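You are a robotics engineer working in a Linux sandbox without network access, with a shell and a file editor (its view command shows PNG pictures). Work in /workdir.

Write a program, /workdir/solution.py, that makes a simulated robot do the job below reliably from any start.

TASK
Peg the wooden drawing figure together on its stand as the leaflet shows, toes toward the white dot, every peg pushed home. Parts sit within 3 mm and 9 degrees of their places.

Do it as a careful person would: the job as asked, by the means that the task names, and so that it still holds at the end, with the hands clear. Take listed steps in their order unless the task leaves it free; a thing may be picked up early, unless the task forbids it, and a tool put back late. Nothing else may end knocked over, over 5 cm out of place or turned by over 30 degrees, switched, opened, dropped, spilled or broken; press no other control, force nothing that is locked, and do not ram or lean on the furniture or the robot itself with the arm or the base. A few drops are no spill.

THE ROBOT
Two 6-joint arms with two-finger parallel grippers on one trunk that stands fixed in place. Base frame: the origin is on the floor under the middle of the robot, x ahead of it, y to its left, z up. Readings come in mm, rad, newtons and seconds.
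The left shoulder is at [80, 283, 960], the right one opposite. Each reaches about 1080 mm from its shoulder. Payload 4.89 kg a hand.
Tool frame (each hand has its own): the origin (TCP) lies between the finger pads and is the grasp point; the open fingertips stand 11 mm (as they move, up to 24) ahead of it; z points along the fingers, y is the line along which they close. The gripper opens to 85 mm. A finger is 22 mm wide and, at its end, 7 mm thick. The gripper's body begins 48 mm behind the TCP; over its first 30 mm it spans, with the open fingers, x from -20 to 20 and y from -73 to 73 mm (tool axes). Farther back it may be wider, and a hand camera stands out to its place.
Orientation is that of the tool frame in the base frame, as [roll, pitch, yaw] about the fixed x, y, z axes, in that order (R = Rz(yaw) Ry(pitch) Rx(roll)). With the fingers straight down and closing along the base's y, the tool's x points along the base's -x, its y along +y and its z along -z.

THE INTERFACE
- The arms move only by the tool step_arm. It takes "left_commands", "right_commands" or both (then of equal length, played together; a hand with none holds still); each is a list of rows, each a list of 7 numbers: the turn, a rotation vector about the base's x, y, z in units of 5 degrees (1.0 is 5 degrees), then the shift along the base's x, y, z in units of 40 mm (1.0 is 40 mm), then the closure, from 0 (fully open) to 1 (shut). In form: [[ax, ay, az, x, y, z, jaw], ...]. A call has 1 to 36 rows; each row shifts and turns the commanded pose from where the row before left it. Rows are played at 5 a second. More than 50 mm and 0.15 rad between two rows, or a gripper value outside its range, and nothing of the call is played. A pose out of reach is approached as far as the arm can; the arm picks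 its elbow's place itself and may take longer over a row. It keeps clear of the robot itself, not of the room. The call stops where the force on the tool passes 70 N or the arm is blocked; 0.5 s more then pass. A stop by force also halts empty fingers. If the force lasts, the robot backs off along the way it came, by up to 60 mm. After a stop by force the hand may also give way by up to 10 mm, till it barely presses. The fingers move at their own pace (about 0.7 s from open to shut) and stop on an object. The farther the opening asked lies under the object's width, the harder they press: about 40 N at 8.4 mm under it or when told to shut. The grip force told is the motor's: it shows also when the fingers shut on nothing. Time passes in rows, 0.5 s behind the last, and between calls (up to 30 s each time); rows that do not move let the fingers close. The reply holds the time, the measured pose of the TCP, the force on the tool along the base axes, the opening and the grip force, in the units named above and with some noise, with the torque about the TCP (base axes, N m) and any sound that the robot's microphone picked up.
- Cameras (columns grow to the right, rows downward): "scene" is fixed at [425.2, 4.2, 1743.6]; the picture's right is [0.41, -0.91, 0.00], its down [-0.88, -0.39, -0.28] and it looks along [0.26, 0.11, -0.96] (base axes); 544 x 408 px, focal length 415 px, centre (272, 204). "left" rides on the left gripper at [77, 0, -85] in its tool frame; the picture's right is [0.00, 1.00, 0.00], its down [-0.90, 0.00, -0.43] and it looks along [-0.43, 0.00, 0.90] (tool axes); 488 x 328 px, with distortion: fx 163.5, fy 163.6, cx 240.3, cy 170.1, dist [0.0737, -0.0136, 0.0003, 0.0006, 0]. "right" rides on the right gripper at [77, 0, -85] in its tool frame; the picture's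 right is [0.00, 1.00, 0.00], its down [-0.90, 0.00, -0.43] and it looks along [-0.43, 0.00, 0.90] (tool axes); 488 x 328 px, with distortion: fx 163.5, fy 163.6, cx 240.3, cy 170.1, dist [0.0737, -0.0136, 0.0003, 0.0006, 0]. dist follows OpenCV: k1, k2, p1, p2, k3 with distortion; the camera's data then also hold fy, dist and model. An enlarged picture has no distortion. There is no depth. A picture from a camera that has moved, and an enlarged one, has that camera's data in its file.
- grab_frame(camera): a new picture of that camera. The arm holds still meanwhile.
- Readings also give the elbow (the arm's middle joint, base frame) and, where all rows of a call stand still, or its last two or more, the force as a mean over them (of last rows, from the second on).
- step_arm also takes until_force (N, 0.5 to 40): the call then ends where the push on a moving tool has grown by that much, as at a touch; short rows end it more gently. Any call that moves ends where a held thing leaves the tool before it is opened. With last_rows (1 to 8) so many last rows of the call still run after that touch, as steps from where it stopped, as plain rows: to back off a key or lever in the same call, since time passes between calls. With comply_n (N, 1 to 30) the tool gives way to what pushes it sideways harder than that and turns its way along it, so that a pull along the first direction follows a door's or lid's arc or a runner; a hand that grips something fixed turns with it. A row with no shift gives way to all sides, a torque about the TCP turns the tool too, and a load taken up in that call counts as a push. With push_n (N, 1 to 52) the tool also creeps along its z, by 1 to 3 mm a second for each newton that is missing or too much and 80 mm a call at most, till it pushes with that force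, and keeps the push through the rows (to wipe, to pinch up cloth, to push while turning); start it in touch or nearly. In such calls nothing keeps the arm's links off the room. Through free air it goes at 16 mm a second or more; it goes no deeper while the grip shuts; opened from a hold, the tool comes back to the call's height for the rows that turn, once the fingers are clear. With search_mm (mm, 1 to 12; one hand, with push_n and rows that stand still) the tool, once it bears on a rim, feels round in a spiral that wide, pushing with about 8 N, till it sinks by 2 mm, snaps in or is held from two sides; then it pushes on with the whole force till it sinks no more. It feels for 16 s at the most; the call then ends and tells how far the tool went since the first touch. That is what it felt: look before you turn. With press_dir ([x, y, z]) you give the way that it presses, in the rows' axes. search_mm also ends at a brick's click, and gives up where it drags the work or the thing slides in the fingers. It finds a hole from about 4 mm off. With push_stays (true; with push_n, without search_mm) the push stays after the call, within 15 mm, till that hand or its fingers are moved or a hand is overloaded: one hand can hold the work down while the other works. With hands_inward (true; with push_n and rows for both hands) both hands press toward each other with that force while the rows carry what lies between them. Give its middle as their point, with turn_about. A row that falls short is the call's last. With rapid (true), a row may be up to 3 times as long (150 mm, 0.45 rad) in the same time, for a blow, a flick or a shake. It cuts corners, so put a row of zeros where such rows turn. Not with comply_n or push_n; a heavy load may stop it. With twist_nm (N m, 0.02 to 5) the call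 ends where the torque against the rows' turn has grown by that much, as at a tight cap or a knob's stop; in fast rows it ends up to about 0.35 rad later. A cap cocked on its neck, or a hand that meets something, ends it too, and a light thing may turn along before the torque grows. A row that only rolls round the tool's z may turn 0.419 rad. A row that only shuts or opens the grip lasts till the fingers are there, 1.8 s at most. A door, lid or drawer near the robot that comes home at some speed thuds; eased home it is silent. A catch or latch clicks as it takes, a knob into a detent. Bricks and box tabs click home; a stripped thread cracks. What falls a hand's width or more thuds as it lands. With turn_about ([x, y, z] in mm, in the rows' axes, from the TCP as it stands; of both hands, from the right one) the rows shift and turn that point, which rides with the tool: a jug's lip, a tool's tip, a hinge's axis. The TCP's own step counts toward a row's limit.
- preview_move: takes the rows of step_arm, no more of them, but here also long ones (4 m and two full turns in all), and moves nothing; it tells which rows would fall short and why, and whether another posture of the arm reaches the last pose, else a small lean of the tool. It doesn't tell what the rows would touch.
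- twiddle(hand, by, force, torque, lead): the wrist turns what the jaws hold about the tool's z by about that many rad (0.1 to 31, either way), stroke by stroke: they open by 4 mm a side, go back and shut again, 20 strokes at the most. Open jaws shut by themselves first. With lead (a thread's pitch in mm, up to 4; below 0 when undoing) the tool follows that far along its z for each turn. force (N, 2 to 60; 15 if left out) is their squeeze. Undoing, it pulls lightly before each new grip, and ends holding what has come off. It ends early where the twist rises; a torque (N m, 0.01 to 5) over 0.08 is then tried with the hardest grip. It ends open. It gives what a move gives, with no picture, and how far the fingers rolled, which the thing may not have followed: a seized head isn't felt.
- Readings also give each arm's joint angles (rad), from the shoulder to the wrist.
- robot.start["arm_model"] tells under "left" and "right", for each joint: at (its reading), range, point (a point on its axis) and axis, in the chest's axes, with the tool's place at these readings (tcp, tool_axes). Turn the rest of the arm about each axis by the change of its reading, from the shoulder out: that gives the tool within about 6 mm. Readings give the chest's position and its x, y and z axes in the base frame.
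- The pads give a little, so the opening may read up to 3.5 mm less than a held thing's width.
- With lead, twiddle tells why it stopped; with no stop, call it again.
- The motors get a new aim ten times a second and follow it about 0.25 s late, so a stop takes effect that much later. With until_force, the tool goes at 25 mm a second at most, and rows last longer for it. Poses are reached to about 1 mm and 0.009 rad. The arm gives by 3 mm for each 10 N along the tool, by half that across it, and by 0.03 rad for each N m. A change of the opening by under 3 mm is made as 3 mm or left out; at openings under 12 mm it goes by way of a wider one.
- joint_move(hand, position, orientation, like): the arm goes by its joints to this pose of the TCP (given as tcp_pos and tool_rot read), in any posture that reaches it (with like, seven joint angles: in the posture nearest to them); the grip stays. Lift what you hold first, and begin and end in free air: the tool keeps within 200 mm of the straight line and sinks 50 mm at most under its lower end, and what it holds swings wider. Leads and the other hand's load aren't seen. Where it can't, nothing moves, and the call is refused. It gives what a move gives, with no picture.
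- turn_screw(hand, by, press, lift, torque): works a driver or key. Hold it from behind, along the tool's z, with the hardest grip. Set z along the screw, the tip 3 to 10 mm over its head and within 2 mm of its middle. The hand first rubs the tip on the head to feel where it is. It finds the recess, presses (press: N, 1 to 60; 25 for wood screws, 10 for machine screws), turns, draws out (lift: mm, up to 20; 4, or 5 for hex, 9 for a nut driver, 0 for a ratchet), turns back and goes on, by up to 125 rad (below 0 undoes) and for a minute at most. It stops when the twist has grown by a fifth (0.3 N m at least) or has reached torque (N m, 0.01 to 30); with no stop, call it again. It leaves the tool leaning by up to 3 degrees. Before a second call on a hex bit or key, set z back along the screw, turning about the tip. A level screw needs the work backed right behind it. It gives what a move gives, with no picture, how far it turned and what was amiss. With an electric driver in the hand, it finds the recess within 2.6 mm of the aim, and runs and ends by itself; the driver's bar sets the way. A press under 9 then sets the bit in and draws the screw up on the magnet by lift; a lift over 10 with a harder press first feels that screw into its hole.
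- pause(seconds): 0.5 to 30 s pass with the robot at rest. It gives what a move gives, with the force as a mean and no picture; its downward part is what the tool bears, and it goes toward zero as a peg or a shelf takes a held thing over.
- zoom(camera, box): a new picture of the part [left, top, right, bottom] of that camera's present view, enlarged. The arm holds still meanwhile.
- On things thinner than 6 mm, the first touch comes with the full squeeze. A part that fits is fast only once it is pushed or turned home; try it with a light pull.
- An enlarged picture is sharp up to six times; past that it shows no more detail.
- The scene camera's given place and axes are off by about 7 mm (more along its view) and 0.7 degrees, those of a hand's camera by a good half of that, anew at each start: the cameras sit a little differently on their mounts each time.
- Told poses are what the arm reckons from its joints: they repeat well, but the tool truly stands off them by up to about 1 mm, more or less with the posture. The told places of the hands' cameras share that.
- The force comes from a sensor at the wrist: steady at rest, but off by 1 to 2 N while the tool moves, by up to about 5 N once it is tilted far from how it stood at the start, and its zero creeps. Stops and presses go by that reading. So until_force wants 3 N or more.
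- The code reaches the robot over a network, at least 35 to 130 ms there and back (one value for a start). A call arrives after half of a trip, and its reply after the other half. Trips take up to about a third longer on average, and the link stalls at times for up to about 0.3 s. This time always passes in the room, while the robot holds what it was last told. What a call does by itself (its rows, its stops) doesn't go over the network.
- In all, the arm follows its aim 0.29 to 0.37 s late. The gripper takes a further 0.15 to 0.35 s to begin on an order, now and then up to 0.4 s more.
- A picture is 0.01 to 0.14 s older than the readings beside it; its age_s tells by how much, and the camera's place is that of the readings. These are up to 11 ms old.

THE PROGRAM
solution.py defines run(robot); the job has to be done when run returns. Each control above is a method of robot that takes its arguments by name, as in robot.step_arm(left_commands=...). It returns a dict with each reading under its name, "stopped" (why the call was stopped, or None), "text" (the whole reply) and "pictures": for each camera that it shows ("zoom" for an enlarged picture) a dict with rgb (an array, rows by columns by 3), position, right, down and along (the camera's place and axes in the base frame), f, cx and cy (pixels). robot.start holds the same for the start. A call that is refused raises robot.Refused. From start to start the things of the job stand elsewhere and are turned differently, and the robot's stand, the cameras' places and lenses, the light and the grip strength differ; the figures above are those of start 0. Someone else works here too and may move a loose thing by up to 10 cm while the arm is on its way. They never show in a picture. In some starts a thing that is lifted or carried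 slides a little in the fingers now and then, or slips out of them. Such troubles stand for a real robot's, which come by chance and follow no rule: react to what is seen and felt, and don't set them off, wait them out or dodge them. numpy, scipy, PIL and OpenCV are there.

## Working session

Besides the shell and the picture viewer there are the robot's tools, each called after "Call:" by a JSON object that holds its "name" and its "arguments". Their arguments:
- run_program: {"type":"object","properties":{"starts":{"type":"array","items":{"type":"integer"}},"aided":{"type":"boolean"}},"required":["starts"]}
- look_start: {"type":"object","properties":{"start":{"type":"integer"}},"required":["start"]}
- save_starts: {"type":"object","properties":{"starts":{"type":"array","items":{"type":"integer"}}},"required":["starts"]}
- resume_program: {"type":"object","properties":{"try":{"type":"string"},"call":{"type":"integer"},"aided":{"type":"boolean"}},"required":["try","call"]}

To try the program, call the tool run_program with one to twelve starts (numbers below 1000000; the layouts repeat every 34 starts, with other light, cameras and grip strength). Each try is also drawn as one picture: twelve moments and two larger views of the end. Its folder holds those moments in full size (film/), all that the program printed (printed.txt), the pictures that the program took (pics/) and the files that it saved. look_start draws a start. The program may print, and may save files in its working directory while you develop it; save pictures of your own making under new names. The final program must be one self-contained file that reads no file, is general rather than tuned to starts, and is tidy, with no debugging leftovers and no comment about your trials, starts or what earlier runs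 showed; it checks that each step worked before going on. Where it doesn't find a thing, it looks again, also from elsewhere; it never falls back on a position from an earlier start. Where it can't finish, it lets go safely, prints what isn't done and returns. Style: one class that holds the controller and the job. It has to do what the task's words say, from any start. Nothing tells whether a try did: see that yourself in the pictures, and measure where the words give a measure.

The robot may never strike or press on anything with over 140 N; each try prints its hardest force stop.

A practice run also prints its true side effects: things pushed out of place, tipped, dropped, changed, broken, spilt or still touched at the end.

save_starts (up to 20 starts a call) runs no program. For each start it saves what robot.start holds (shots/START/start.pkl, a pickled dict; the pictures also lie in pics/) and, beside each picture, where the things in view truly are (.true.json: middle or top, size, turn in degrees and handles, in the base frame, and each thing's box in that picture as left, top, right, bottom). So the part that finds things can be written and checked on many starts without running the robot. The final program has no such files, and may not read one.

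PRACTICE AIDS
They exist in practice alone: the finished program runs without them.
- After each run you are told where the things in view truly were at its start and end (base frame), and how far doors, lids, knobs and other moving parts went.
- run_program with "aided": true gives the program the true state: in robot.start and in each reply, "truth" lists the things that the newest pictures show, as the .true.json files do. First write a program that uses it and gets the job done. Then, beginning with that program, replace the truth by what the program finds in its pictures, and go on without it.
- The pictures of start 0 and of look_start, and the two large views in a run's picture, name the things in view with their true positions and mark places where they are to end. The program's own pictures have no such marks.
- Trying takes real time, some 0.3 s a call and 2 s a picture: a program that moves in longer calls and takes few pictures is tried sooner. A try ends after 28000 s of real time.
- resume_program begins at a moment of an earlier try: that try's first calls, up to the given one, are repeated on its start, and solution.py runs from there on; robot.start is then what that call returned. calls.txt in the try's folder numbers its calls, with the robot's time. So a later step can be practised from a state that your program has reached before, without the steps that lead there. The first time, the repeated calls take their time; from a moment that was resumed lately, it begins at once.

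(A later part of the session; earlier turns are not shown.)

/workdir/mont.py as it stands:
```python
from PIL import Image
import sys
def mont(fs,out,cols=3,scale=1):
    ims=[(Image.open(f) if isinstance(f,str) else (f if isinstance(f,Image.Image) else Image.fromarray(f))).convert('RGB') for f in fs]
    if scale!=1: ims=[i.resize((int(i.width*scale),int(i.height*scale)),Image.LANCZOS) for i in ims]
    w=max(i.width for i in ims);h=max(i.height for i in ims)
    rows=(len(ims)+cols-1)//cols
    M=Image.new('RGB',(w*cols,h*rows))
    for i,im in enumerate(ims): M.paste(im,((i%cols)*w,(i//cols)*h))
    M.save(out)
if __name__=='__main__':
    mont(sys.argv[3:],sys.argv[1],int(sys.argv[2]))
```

```bash
cd /workdir; ls; wc -l dev/p*.py dev/core.py; cat solution.py; cat dev/exp.py
```

```text
__pycache__
dev
mont.py
pics
runs
shots
solution.py
start0
tmp.png
tr.py
v.png
   322 dev/p1_geometry.py
   183 dev/p2_arm.py
   288 dev/p3_vision.py
   251 dev/p4_survey.py
   459 dev/p5_robot.py
   171 dev/p6_plan.py
   610 dev/p7_job.py
  2284 dev/core.py
  4568 total
import sys; sys.path.insert(0,'/workdir/dev')
from exp import *
def run(robot):
    fresh(robot).work()
from debug import *
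sys.path.insert(0,'/workdir')
from mont import mont
def off(A,B): return np.r_[np.degrees(turn_between(A,B)),B[:3,3]-A[:3,3]]
def local(A,B): M=inv(A)@B; return np.r_[np.degrees(turn_between(np.eye(4),M)),M[:3,3]]
def tilt(T): return int(np.degrees(np.arccos(np.clip(T[2,2],-1,1))))
def fm(v,n=1): return '['+' '.join(f'{x:.{n}f}' for x in np.ravel(v))+']'
def describe(g):
    if g is None or not np.isfinite(g.cost): return 'none'
    H=g.hold; lean=np.degrees(np.arccos(np.clip(-H.tool[2,2],-1,1))); c=point(inv(H.tool),H.contact)
    return f'{g.part.kind} at{fm(middle(g.part),0)} t{tilt(g.part.T)}>{tilt(g.target)} {g.hand[0]}{lean:.0f}/w{H.width:.0f}/d{fingertip(H.width)-c[2]:.0f}/x{c[0]:.0f}={g.cost:.1f}'
COUNT=[0]
def say(b,*a): print(f"{b.robot.n} t{b.readings['time']:.0f}",*a,file=open('log.txt','a'))
def pic(b,tag,views,bodies,centre,r=42):
    os.makedirs('dbg',exist_ok=True)
    ims=[draw(v,bodies,b.bodies(),crop=(centre,r,300)) for v in views]
    cv2.imwrite(f'dbg/{b.robot.n:04d}_{tag}.jpg',np.concatenate(ims,1)[...,::-1])
def log(b,what,*a):
    if what in('grip','detour'): say(b,what.upper(),describe(a[0]))
    elif what=='before': COUNT[0]=a[0].T
    elif what=='look':
        part,view,m=a; say(b,' ',what,f'{m:.2f}',fm(local(COUNT[0],part.T))); pic(b,what,[view],[part],middle(part))
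    elif what=='held':
        g,views,T0=a; part=g.part
        if len(views)==1 or norm(local(T0,part.T))>4: say(b,' ',what,f'{match(part,views,b.bodies(),.5):.2f}',fm(local(T0,part.T)),f'gap {b.gap(g.hand)}'); pic(b,what,views,[part],middle(part))
    elif what in('sight','depth','seat'):
        g,views=a[:2]; S=b.socket(g); extra=[fm(p,0) for p in a[2]] if what=='sight' else [str(x)[:17] if not isinstance(x,float) else round(x,2) for x in a[2:]]
        if what=='depth': extra.append(fm(b.readings[g.hand+'_force']))
        say(b,' ',what,fm(local(S,g.part.T)),*extra); pic(b,what,views,b.figure+[g.part],S[:3,3]+6*S[:3,2])
        if os.path.exists('/workdir/KEEP'): P(open(f'dbg/{b.robot.n:04d}_{what}.pkl','wb')).dump(([pack(v) for v in views],b.figure,g.part))
    elif what=='step':
        checkpoint(b,f'{b.robot.n}')
        if os.path.exists('/workdir/STOP'): raise SystemExit
    elif what=='inspect':
        views,gone=a; S=b.stand.T
        say(b,' inspect gone',[g.kind for g in gone],' '.join(f'{p.kind}:{match(p,views,b.bodies(),.7):.2f}' for p in b.figure))
        for p in b.figure[1:]:
            m=local(b.socket(p.grip),p.T); say(b,'    ',p.kind,fm(m),fm(point(inv(S),middle(p))))
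        os.makedirs('dbg',exist_ok=True); c=np.mean([middle(p) for p in b.figure],0)
        cv2.imwrite(f'dbg/{b.robot.n:04d}_inspect.jpg',np.concatenate([draw(v,b.figure,b.bodies(),crop=(c,200,600)) for v in views],1)[...,::-1])
        P(open(f'dbg/{b.robot.n:04d}_inspect.pkl','wb')).dump(([pack(v) for v in views],b.figure,None))
    elif what=='SETBACK':
        import traceback; say(b,' ',what,type(a[0]).__name__,str(a[0])[:110])
        if type(a[0]) is not Setback: traceback.print_exc(file=open('log.txt','a'))
    else: say(b,' ',what,*[round(x,2) if isinstance(x,float) else str(x)[:90] for x in a])
Builder.log=log
def resume(robot,path):
    b=restore(robot,path)
    b.holds={kind: ways_to_hold(KIT[kind]) for kind, _, _ in STEPS}
    for k,v in dict(straightenings=0,checked=False,trouble='',amiss=[],last_seen=[],doubted=ORIGIN,figure_in_doubt=False,grip=None).items():
        if not hasattr(b,k): setattr(b,k,v)
    return b
def fresh(robot): return Builder(Counted(robot))
```

```bash
cd /workdir; cat dev/p7_job.py
```

```text
    # ------------------------------------------------------------ close looks

    def eye(self, hand):
        return (self.tool(hand) @ self.mount(hand))[:3, 3]

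    def close_up(self, hand, bodies, around=None, within=45.0, margin=10.0, most=2):
        """A picture of the bodies, or of as much of them as lies so near to the point around."""
        points = np.concatenate([apply(body.T, thinned(body.shape.skin, 5)) for body in bodies])
        if around is not None:
            points = points[norm(points - around) < within]
        return self.photo(hand, (points[:, None] + margin * np.r_[np.eye(3), -np.eye(3)]).reshape(-1, 3), 6.0, most)

    def go_and_watch(self, hand, targets, axis, subjects, good=(), tried=(), distances=(150, 200, 270), steep=0.35):
        """Takes the camera to where it sees the targets from the side of the axis.

        The new view is to add most to the good views, and to be none of the tried ones over again.
        """
        centre = (targets.min(0) + targets.max(0)) / 2
        spots = grid(rad(np.arange(0, 360, 15)), rad([5, 17, 30, 43, 58]), distances)
        ways = bearing(spots[:, 0], spots[:, 1])
        eyes = centre + spots[:, 2:] * ways
        knowledge = (np.eye(3) - ways[:, :, None] * ways[:, None]) * (distances[0] / spots[:, 2, None, None]) ** 2
        for way in (unit(view.T[:3, 3] - centre) for view in good):
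            knowledge += np.eye(3) - np.outer(way, way)
        costs = np.sqrt(np.trace(inv(knowledge + 0.05 * np.eye(3)), axis1=1, axis2=2)) * (1.2 if good else 0.2)
        for view in tried:
            costs += 4 * ramp(angle_between(ways, view.T[:3, 3] - centre), rad(40), rad(20))
        costs += 2 * (ways @ axis - steep) ** 2 + 1.5 * ramp(eyes[:, 2] - self.table, 110, 60)
        other = OTHER[hand]
        costs += 2.5 * (sight_clearance(eyes, targets, *arm_balls(other, self.joints(other), self.gap(other))) < 0.5).mean(1)
        tree = self.room(but=subjects).cloud.coarse
        lines = centre + np.linspace(0.15, 1, 40)[:, None] * (eyes - centre)[:, None]
        costs += 1.5 * ramp(tree.query(lines, distance_upper_bound=10)[0].min(1), 10, 3)
        roomy = tree.query(eyes, distance_upper_bound=50)[0] > 40
        keep = np.argsort(costs + 9 * ~roomy + 2 * ramp(norm(eyes - [60, 420 * SIDE[hand], 960]), 950, 1100))[:150]
        return self.go_to_first(hand, self.vantages(hand, eyes[keep], costs[keep], targets, (0, -22, 22), self.gap(hand))[0], 14)

    def carried_by(self, body):
        """The body and all of the figure that rests on it."""
        bodies = [body]
        for other in self.figure[1:]:
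            if any(among(parent, bodies) for parent in other.grip.parents):
                bodies.append(other)
        return bodies

    def play_in_figure(self, shifts=1.5):
        """For fit: how the stand may slide, and how each part may wobble on its peg."""
        groups = [(self.figure, leeway([0.1, 0.1, 0.3], [shifts, shifts, 0.6]), ORIGIN)]
        for body in self.figure[1:]:
            bodies = [one for one in self.carried_by(body) if (one.kind in LEG_PARTS) == (body.kind in LEG_PARTS)]
            aside = 1.0 if body.kind == "pelvis" else 0.2
            turns = [0.7, 0.7, 0.01 if body.shape.fold == 0 else 2.5 if body.kind in ("chest", "hand") else 0.7]
            groups.append((bodies, leeway(turns, [aside, aside, 0.3], body.T[:3, :3]), ORIGIN))
        return groups

    def fit_scene(self, views, part, turns=3.0, shifts=1.5, reaches=(4, 3, 2, 1.5, 1, 0.7, 0.5)):
        """Fits the figure and one more part to the views; the first view sets the frame."""
        fit(self.play_in_figure() + [loosely(part, turns, shifts)], views, reaches, self.bodies(),
            [([view], leeway(0.08, 0.7)) for view in views[1:]])

    def held_part(self, hand):
        """The part in the hand, at its present pose."""
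        part, seat = self.held[hand]
        part.T = self.tool(hand) @ seat
        return part

    def note_seat(self, hand):
        part = self.held[hand][0]
        self.held[hand] = (part, inv(self.tool(hand)) @ part.T)

    def find_in_hand(self, grip, views):
        """Fits the held part to the views; it counts as having slid only where they speak clearly for that."""
        part, tool = self.held_part(grip.hand), self.tool(grip.hand)
        if self.gap(grip.hand) < 3:
            raise Setback(f"the {part.kind} slipped out of the {grip.hand} hand")
        group, before = ([part], leeway([3, 6, 3], [2, 0.5, 2], tool[:3, :3]), grip.hold.contact), part.T

        def rated():
            met, seen = evidence(part, views, self.bodies(), 0.5).sum(0)
            slid = norm(apply(part.T, part.shape.corners) - apply(before, part.shape.corners)).max()
            return met - 0.6 * (seen - met) - 14 * ramp(slid, 1.5, 4), met / (seen + 5), part.T

        found = [rated()]
        fit([group], views, (3, 2, 1.5, 1, 0.7), self.bodies())
        found.append(rated())
        if found[1][1] < 0.6:
            for turn, x, z in grid(rad(np.r_[-80:81:10]), (-6, 0, 6), (-5, 0, 5, 10)):
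                if abs(turn) + np.hypot(x, z) / 10 < 1.5:
                    twist = np.r_[turn * tool[:3, 1], tool[:3, :3] @ [x, 0, z]]
                    part.T = nudged(before, twist, point(before, grip.hold.contact))
                    fit([group], views, (3.5, 2.5, 1.5, 1), self.bodies())
                    found.append(rated())
        part.T = max(found[:1] + [entry for entry in found if entry[1] > 0.35], key=lambda entry: entry[0])[2]
        self.note_seat(grip.hand)
        self.log("held", grip, views, before)

    # ------------------------------------------------------------ taking and leaving

    def roomy_opening(self, grip, tool):
        """The opening that leaves the fingers most room at this pose of the tool, both inside and out."""
        room, q = self.room(but=[grip.part]), inverse(grip.hand, tool @ shift(-np.outer([0, 10, 25], Z)))[0]
        openings = np.minimum(grip.hold.width + np.array([16, 12, 9, 7, PLAY]), OPEN)
        outside = np.array([self.clearance(grip.hand, q, opening, room).min() for opening in openings])
        return openings[np.argmax(outside > np.minimum(outside.max() - 0.3, (openings - grip.hold.width) / 2))]

    def go_before(self, grip):
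        """Takes the open hand to where its straight way to the part begins."""
        hand, goal = grip.hand, grip.part.T @ grip.hold.tool
        opening = self.roomy_opening(grip, goal)
        self.travel(OTHER[hand], PARKED)
        if self.gap(hand) > opening + 3:
            self.set_fingers(hand, opening)
        self.travel(hand, inverse(hand, goal @ shift(-BACK_OFF * Z))[0])
        self.set_fingers(hand, opening)
        self.rest()

    def get_hold(self, grip):
        """Goes straight to the part and shuts the fingers on it; if that fails, draws back and tells so."""
        hand, part, opening = grip.hand, grip.part, self.gap(grip.hand)
        goal = part.T @ grip.hold.tool
        back_off = goal @ shift(-BACK_OFF * Z)
        self.arrive(hand, back_off)
        blocked = self.line(hand, goal, 6, until_force=5)
        if not blocked:
            self.arrive(hand, goal)
            self.set_fingers(hand, 0)
            self.rest()
        if blocked or not -4.5 < self.gap(hand) - grip.hold.width < 2.5 or self.gap(hand) < 3:
            self.log("miss", blocked, self.gap(hand), grip.hold.width)
            self.distrust(grip)
            self.set_fingers(hand, max(opening, self.gap(hand) + PLAY))
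            self.line(hand, back_off, 8)
            return False
        self.held[hand], self.grip = (part, inv(self.tool(hand)) @ part.T), grip
        return True

    def shows(self, hand, part, turns, shifts, reaches):
        """Fits the loose part to a close look; tells whether that bears it out."""
        view = self.close_up(hand, [part])
        self.log("before", part)
        fit([loosely(part, turns, shifts)], [view], reaches, self.bodies())
        met, seen = evidence(part, [view], self.bodies(), 0.6)[0]
        self.log("look", part, view, met / (seen + 5))
        return met > 0.72 * (seen - 5)

    def take(self, grip):
        """Picks the part up, after a look whether it is still there."""
        hand, part = grip.hand, grip.part
        part.T = grip.source
        self.go_before(grip)
        if not self.shows(hand, part, 2, 1, (2, 1.5, 1, 0.7)) and norm(middle(part) - self.doubted) > 3:
            self.doubted = middle(part)
            self.lose(part)
            raise Setback(f"the {part.kind} is not where it was")
        if not self.get_hold(grip):
            self.lose(part)
            raise Setback(f"the {hand} hand did not get hold of the {part.kind}")
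        self.forget(part)
        if self.line(hand, shift(LIFT * Z) @ self.tool(hand), 5):
            raise Setback(f"the {part.kind} could not be lifted")

    def lose(self, part):
        self.forget(part)
        self.last_seen.append(middle(part))

    def carry(self, grip):
        """Brings the held part to over its target; if it has slid on the way, the target is chosen anew."""
        hand, room = grip.hand, self.room()
        for _ in range(3):
            seat = self.held[hand][1]
            q, slack = inverse(hand, shift(np.outer([45, 32, LIFT], grip.site.way_out)) @ grip.target @ inv(seat))
            roomy = (slack > 0.05) & (self.clearance(hand, q, self.gap(hand), room, self.load(hand)) > 8)
            self.travel(hand, q[roomy.argmax() if roomy.any() else -1])
            self.rest()
            self.find_in_hand(grip, [self.close_up(hand, [self.held_part(hand)], margin=14)])
            if self.sits_as_planned(grip):
                return
            again = self.best_grip(grip.part, None, grip.site, self.present_hold(grip))
            if not np.isfinite(again.cost):
                break
            grip.hold, grip.target = again.hold, again.target
        raise Setback(f"the {grip.part.kind} has slid too far in the fingers")

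    def sits_as_planned(self, grip):
        change = grip.hold.tool @ self.held[grip.hand][1]
        return norm(turn_between(np.eye(4), change)) < rad(7) and norm(point(change, grip.hold.contact) - grip.hold.contact) < 3

    def present_hold(self, grip):
        """The one way in which the part is held now, for each hand's list of holds."""
        holds, seat = self.holds[grip.part.kind][:1].copy(), self.held[grip.hand][1]
        holds[0] = inv(seat), self.gap(grip.hand) + 0.5, point(inv(seat), point(inv(grip.hold.tool), grip.hold.contact)), 0
        return {grip.hand: holds, OTHER[grip.hand]: holds[:0]}

    def let_go(self, grip):
        hand = grip.hand
        self.held_part(hand)
        self.set_fingers(hand, self.roomy_opening(grip, self.tool(hand)))
        self.held[hand] = None
        self.line(hand, self.tool(hand) @ shift(-BACK_OFF * Z), 6)
        self.rest()

    def lay_down(self, grip):
        """Puts the held part down at the grip's target, on the board."""
        self.carry(grip)
        hand, part = grip.hand, grip.part
        goal = grip.target @ inv(self.held[hand][1])
        self.arrive(hand, shift(6 * Z) @ goal, 8)
        self.line(hand, shift(0.2 * Z) @ goal, 1.5, until_force=3)
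        self.let_go(grip)
        self.loose.append(part)
        if not grip.stays or not self.shows(hand, part, 6, 3, (4, 3, 2, 1, 0.7)):
            self.lose(part)

    # ------------------------------------------------------------ pegging

    def look_at_joint(self, grip, hands):
        centre = self.socket(grip)[:3, 3] + 8 * grip.site.way_out
        return [self.close_up(hand, self.figure + [grip.part], centre, *((45, 8, 2) if hand == grip.hand else (85, 8, 4)))
                for hand in hands]

    def socket(self, grip):
        """Where the part belongs, by the present poses of the parts that take it."""
        place = grip.parents[0].T @ grip.offset
        return place if len(grip.parents) == 1 else astride(grip.parents, place)

    def misfit(self, grip):
        """How the part stands off its socket: sideways at the peg's tip, outward, and turned."""
        off = inv(self.socket(grip)) @ grip.part.T
        turn = angle_between(off[:3, 2], Z) if grip.part.shape.fold == 0 else norm(turn_between(np.eye(4), off))
        return norm(point(off, -PEG * Z)[:2]), off[2, 3], turn

    def sight(self, grip):
        """Measures the held part against its socket, from as many sides as it takes."""
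        hand, part, watcher = grip.hand, self.held_part(grip.hand), OTHER[grip.hand]
        socket = self.socket(grip)
        views = useful = self.look_at_joint(grip, [hand])
        for _ in range(3):
            if not self.go_and_watch(watcher, apply(socket, JOINT), socket[:3, 2], grip.parents, useful, views[1:]):
                break
            views = views + self.look_at_joint(grip, [watcher])
            self.find_in_hand(grip, views)
            self.fit_scene(views, part)
            self.note_seat(hand)
            scene = self.bodies() + [part]
            proofs = [sum(evidence(body, views, scene, 0.5) for body in bodies) for bodies in ([part], grip.parents)]
            good = [(proof[:, 0] > 12) & (proof[:, 0] > 0.55 * proof[:, 1]) for proof in proofs]
            useful = list(itertools.compress(views, good[0] & good[1]))
            self.log("sight", grip, views, proofs)
            rays = unit(np.array([view.T[:3, 3] for view in views]) - socket[:3, 3])
            if all(norm(cross(rays[some][:, None], rays[some])).max(initial=0) > 0.5 for some in good):
                return
        if len(views) > 1 and not good[1].any():
            self.figure_in_doubt = True
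        if not any(view.hand == watcher for view in useful):
            raise Setback(f"the {part.kind} and its hole cannot be made out")

    def seated(self, grip):
        """The tool's pose at which the held part is in its socket."""
        return self.socket(grip) @ inv(self.held[grip.hand][1])

    def measure(self, grip):
        """Fits the held part and the figure anew, from where the cameras are."""
        self.rest()
        part = self.held_part(grip.hand)
        views = self.look_at_joint(grip, [grip.hand, OTHER[grip.hand]])
        self.fit_scene(views, part, 2, 1)
        self.note_seat(grip.hand)
        self.log("depth", grip, views)

    def feel_in(self, grip):
        """Lets the wrist feel a foot's square peg into its sharp-edged slot, and push it down."""
        hand = grip.hand
        self.arrive(hand, shift((PEG + 0.6) * Z) @ self.seated(grip), 5)
        self.rest()
        unloaded = self.force(hand)
        self.note(self.robot.step_arm(**{hand + "_commands": [[0, 0, 0, 0, 0, 0, 1]] * 3},
                                      push_n=8, search_mm=2, press_dir=[0, 0, -1]))
        self.ease_off(hand, unloaded)

    def push_home(self, grip):
        """Pushes the held part into its socket; if its peg is not well in then, draws it back and tells so."""
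        hand, axis = grip.hand, self.socket(grip)[:3, 2]
< truncated lines 284-297 >
...@ self.tool(hand), 3)
        return False

    def skew(self, trunk):
        """How far the pelvis or the chest is turned away from facing as the stand does."""
        across = self.stand.T[:2, :2].T @ trunk.T[:2, 0]
        return np.arctan(across[1] / across[0])

    def square_up(self, grip):
        """With the held part pegged in, turns the pelvis or the chest to face as the stand does."""
        if grip.part.kind not in ("pelvis", "chest", *ARM_PARTS):
            return
        trunk = (self.pegged("chest") + [grip.part])[0]
        for _ in range(2):
            self.log("square", np.degrees(self.skew(trunk)))
            if not rad(1) < abs(self.skew(trunk)) < rad(12) or self.lean() > UPRIGHT:
                break
            motion = nudged(np.eye(4), np.r_[-self.skew(trunk) * Z, 0, 0, 0], trunk.T[:3, 3])
            self.line(grip.hand, motion @ self.tool(grip.hand), 1.5)
            move(self.carried_by(trunk), motion)
            self.measure(grip)

    def peg_in(self, grip):
        """Brings the held part to the figure, pegs it in and lets go."""
        hand, part = grip.hand, grip.part
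        self.carry(grip)
        grip.offset, part.reseats = inv(grip.parents[0].T) @ grip.target, 0
        for _ in range(3):
            self.arrive(hand, shift(17 * grip.site.way_out) @ self.seated(grip), 8)
            self.sight(grip)
            if self.needs_straightening():
                self.figure_in_doubt = True
                raise Setback("the figure leans")
            at_rest = [body.T for body in self.figure]
            if self.push_home(grip):
                return self.leave_in_figure(grip, at_rest)
        raise Setback(f"the {part.kind} does not go into its hole")

    def leave_in_figure(self, grip, at_rest):
        """Lets go of the pegged part and sees how it sits.

        All may stay as it is, or the figure may spring back to the poses at_rest and the part drop home.
        """
        part, bodies, found = grip.part, self.figure + [grip.part], []
        self.square_up(grip)
        self.let_go(grip)
        views = self.look_at_joint(grip, [grip.hand, OTHER[grip.hand]])
        for sprung_back in (False, True):
            if sprung_back:
                put(self.figure, at_rest)
                part.T = self.socket(grip)
            self.fit_scene(views, part)
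            met, seen = sum(evidence(body, views, self.bodies() + [part], 0.5).sum(0) for body in bodies)
            found.append((met - 0.6 * (seen - met), [body.T for body in bodies]))
        put(bodies, max(found, key=lambda entry: entry[0])[1])
        if part.shape.fold:
            homes = grip.place @ part.shape.turns
            turn = inv(grip.target) @ homes[norm(turn_between(grip.target, homes)).argmin()]
            grip.offset = grip.offset @ turn
        aside, out, _ = self.misfit(grip)
        sureness = match(part, views, self.bodies(), 0.5)
        self.log("seat", grip, views, sureness, found[1][0] - found[0][0])
        self.figure_in_doubt |= sureness < 0.45 or aside > 2.5 or out > 8 or self.needs_straightening()
        part.grip = grip
        self.figure.append(part)
        self.amiss += [] if self.sits_well(part) else [part]

    def sits_well(self, part):
        """Whether the part sits home in its place; for a hand, also whether the chest faces the right way."""
        aside, out, turn = self.misfit(part.grip)
        skews = [abs(self.skew(body)) for body in self.pegged("chest") if part.kind == "hand"]
        return aside < 2.5 and out < 1.5 and turn < rad(6) and max(skews, default=0) < rad(4)

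    def reseat(self, part):
        """Grips a part of the figure that sits amiss, turns it to its place and pushes it home."""
        self.log("RESEAT", part.kind)
        part.reseats += 1
        grip = self.grip_in_place(part, self.socket(part.grip))
        self.log("grip", grip)
        hand, part.T, at_rest = grip.hand, grip.source, [body.T for body in without(part, self.figure)]
        grip.offset, part.grip = inv(grip.parents[0].T) @ grip.target, grip
        self.go_before(grip)
        if not self.get_hold(grip):
            self.figure_in_doubt = True
            raise Setback(f"the {hand} hand did not get hold of the {part.kind} in the figure")
        self.figure, self.amiss = without(part, self.figure), without(part, self.amiss)
        out, axis = self.misfit(grip)[1], grip.site.way_out
        self.line(hand, shift(out * axis) @ self.seated(grip), 3, part.T[:3, 3])
        self.line(hand, shift(-0.7 * axis) @ self.seated(grip), 1.5, until_force=6)
        self.go_and_watch(OTHER[hand], apply(grip.target, JOINT), axis, grip.parents, self.look_at_joint(grip, [hand]))
        self.measure(grip)
        self.leave_in_figure(grip, at_rest)

    def lean(self):
        """By what angle the figure leans, once it is built up to the pelvis."""
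        spine = self.pegged("pelvis", "waist", "chest", "neck", "head")
        return angle_between(middle(spine[-1]) - self.stand.T[:3, 3], Z) if spine else 0.0

    def needs_straightening(self):
        return self.lean() > UPRIGHT and self.straightenings < 4

    def straighten(self):
        """Grips the leaning figure by its pelvis and sets it upright."""
        self.log("STRAIGHTEN", np.degrees(self.lean()))
        self.straightenings += 1
        pelvis, leaning = self.pegged("pelvis")[0], [body.T for body in self.figure]
        for body in self.figure[1:]:
            if body.kind not in ARM_PARTS:
                move(self.carried_by(body), self.socket(body.grip) @ inv(body.T))
        upright, place = [body.T for body in self.figure], pelvis.T
        put(self.figure, leaning)
        grip = self.grip_in_place(pelvis, place)
        self.log("grip", grip)
        pelvis.T, self.figure_in_doubt = grip.source, True
        self.go_before(grip)
        if self.get_hold(grip):
            self.line(grip.hand, grip.target @ inv(self.held[grip.hand][1]), 1)
            put(self.figure, upright)
            self.let_go(grip)
            pelvis.T = place

    # ------------------------------------------------------------ checking the figure

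    def free_hands(self):
        return [hand for hand in SIDE if self.held[hand] is None]

    def follow_stand(self):
        """Makes sure where the stand is, and moves the figure with it."""
        centre, views = self.stand.T[:3, 3], []
        region = np.stack([centre[:2] - 200, centre[:2] + 200])
        for hand in (self.free_hands() * 4)[:4]:
            self.travel(OTHER[hand], PARKED)
            if self.go_and_watch(hand, centre + 130 * CIRCLE[::4], Z, self.figure, (), views, (330, 400), steep=0.8):
                views.append(self.photo(hand, centre + 180 * CIRCLE, 3.0, 4))
                if match(self.stand, views[-1:], self.figure, 1.2) > 0.6:
                    return
                stand = find_stand(views[-1], region, centre[2])
                if stand is not None:
                    fit([loosely(stand, [0.01, 0.01, 5], [3, 3, 0.01])], views[-1:], (3, 2, 1))
                    move(self.figure, stand.T @ inv(self.stand.T))
        if not views or match(self.stand, views, self.figure, 1.2) < 0.4:
            raise Setback("the stand cannot be made out")

    def look_over(self, bodies, views, distances):
        """Adds to the views one of the bodies from another side, and fits the figure to them all."""
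        points = np.concatenate([apply(body.T, thinned(body.shape.skin, 12)) for body in bodies])
        targets = thinned(points, np.ptp(points, axis=0).max() / 4)
        hands = self.free_hands()[::-1 if len(views) % 2 else 1]
        hand = next((hand for hand in hands if self.go_and_watch(hand, targets, Z, self.figure, views, views, distances)), None)
        if hand:
            views.append(self.close_up(hand, bodies, most=9))

    def fit_figure(self, views):
        fit(self.play_in_figure(), views, (5, 4, 3, 2, 1.5, 1, 0.7), self.bodies(),
            [([view], leeway(0.06, 0.5)) for view in views])

    def is_there(self, part, views):
        """Whether the figure's part shows in the views or, failing that, in close looks from other sides."""
        close = []
        for _ in range(4):
            met, seen = evidence(part, views + close, self.bodies(), 0.7).T
            self.log("there", part.kind, met.round(), seen.round())
            if (met > 0.55 * seen + 10).any() and met.sum() > 0.4 * seen.sum():
                return True
            if len(close) == 3 or met.sum() < 0.2 * (seen.sum() - 150):
                break
            self.look_over([part], close, CLOSE)
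            self.fit_figure(views + close)
        return met.sum() > 0.4 * seen.sum()

    def inspect(self):
        """Looks the figure over from several sides; what is not on it any more counts as missing again."""
        self.follow_stand()
        views, gone = [], []
        for _ in range(3):
            self.look_over(self.figure, views, FAR)
        if len(views) < 2:
            raise Setback("the figure cannot be seen from enough sides")
        self.fit_figure(views)
        for part in self.figure[:0:-1]:
            if len(self.carried_by(part)) == 1 and not self.is_there(part, views):
                self.figure = without(part, self.figure)
                gone.append(part)
        self.log("inspect", views, gone)
        self.last_seen += [middle(part) for part in gone[:1]]
        self.figure_in_doubt = False
        return views

    def check_hands(self, views):
        """Adds close looks at the figure's hands, which turn freely on their pegs, to the views of the whole."""
        for part in self.pegged("hand"):
            close = []
            for _ in range(2):
                self.look_over([part], close, CLOSE)
            self.fit_figure(views + close)
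            self.log("seat", part.grip, close, match(part, close, self.bodies(), 0.5))
            self.amiss += [] if self.sits_well(part) or among(part, self.amiss) else [part]

    def ill_seated(self):
        """The parts of the figure that were seen to sit amiss and still do."""
        return [part for part in self.amiss if among(part, self.figure) and not self.sits_well(part)]

    def to_reseat(self):
        return [part for part in self.ill_seated() if part.reseats < 3 and len(self.carried_by(part)) == 1]

    # ------------------------------------------------------------ the job

    def next_step(self):
        return next(((kind, parent) for kind, count, parent in STEPS if len(self.pegged(kind)) < count), None)

    def find_missing(self, needed):
        """Looks for parts that went missing; tells whether one of the needed kind is at hand."""
        while self.last_seen:
            around = self.last_seen.pop()
            if self.missing():
                self.search(around)
        for _ in range(3):
            if needed in self.missing():
                self.search()
        return any(part.kind == needed for part in self.loose)

    def add(self, kind, parent):
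        """Pegs one part of the kind into the figure, or first puts one where it can be gripped for that."""
        grip = self.choose(kind, parent)
        self.log("grip", grip)
        if np.isfinite(grip.cost):
            self.take(grip)
            self.peg_in(grip)
        else:
            detour = self.plan_detour(grip.part, grip.site)
            self.log("detour", detour)
            if detour is None:
                self.lose(grip.part)
                raise Setback(f"there is no way to grip the {kind}")
            self.take(detour)
            self.lay_down(detour)

    def put_aside(self, hand):
        """Lays down what the hand holds, if it still holds it."""
        self.rest()
        part = self.held_part(hand)
        if self.gap(hand) < 3:
            self.held[hand] = None
            self.lose(part)
            self.figure_in_doubt |= norm(middle(part)[:2] - self.stand.T[:2, 3]) < 160
            return
        if self.figure_in_doubt:
            self.inspect()
        self.travel(OTHER[hand], PARKED)
        self.find_in_hand(self.grip, [self.close_up(hand, [self.held_part(hand)], margin=14)])
        grip = self.plan_rest(part, None, self.present_hold(self.grip))
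        if grip is None:
            raise Setback(f"there is no place to put the {part.kind} down")
        self.lay_down(grip)

    def withdraw(self):
        """Gets both hands empty and out of the way."""
        for hand in SIDE:
            if self.held[hand]:
                self.put_aside(hand)
        for hand in sorted(SIDE, key=lambda one: -norm(self.tool(one)[:2, 3])):
            self.travel(hand, PARKED)

    def advance(self):
        """Does the next thing that is to do; tells whether nothing is left that can be done."""
        if any(self.held.values()):
            self.withdraw()
        elif self.board is None:
            self.withdraw()
            self.survey(self.calibrate())
        elif self.figure_in_doubt:
            self.inspect()
        elif self.needs_straightening():
            self.straighten()
        elif self.to_reseat():
            self.reseat(self.to_reseat()[0])
        elif self.next_step():
            kind, parent = self.next_step()
            if not self.find_missing(kind):
                self.trouble = f"no {kind} was found"
                return True
            self.add(kind, parent)
        else:
            self.check_hands(self.inspect())
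            self.checked = not (self.next_step() or self.needs_straightening() or self.to_reseat())
        return self.checked

    def attempt(self, action):
        """Returns what the action returns; if it goes wrong, tells why and returns False."""
        try:
            return action()
        except (Setback, self.robot.Refused, ValueError, LookupError) as error:
            self.trouble = str(error)
            self.log("SETBACK", error)
            print(f"Setback at {self.readings['time']:.0f} s: {error}.")
            return False

    def work(self):
        """Builds the figure, taking setbacks as they come, and leaves with empty hands."""
        most_placed, in_vain = 0, 0
        while in_vain < PATIENCE and not self.attempt(self.advance):
            in_vain = 0 if len(self.figure) > most_placed else in_vain + 1
            most_placed = max(most_placed, len(self.figure))
            self.log("step")
        clear = any(self.attempt(self.withdraw) is None for _ in range(3))
        left = [kind for kind, count, _ in STEPS for _ in range(count - len(self.pegged(kind)))]
        left += [f"setting the {part.kind} right" for part in self.ill_seated()]
        left += [job for job, done in (("setting the figure upright", self.lean() < UPRIGHT),
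                                       ("the last check", self.checked), ("withdrawing the hands", clear)) if not done]
        print(f"Not done: {', '.join(left)} ({self.trouble})." if left else "The figure stands whole on its stand.")


def run(robot):
    Builder(robot).work()
```

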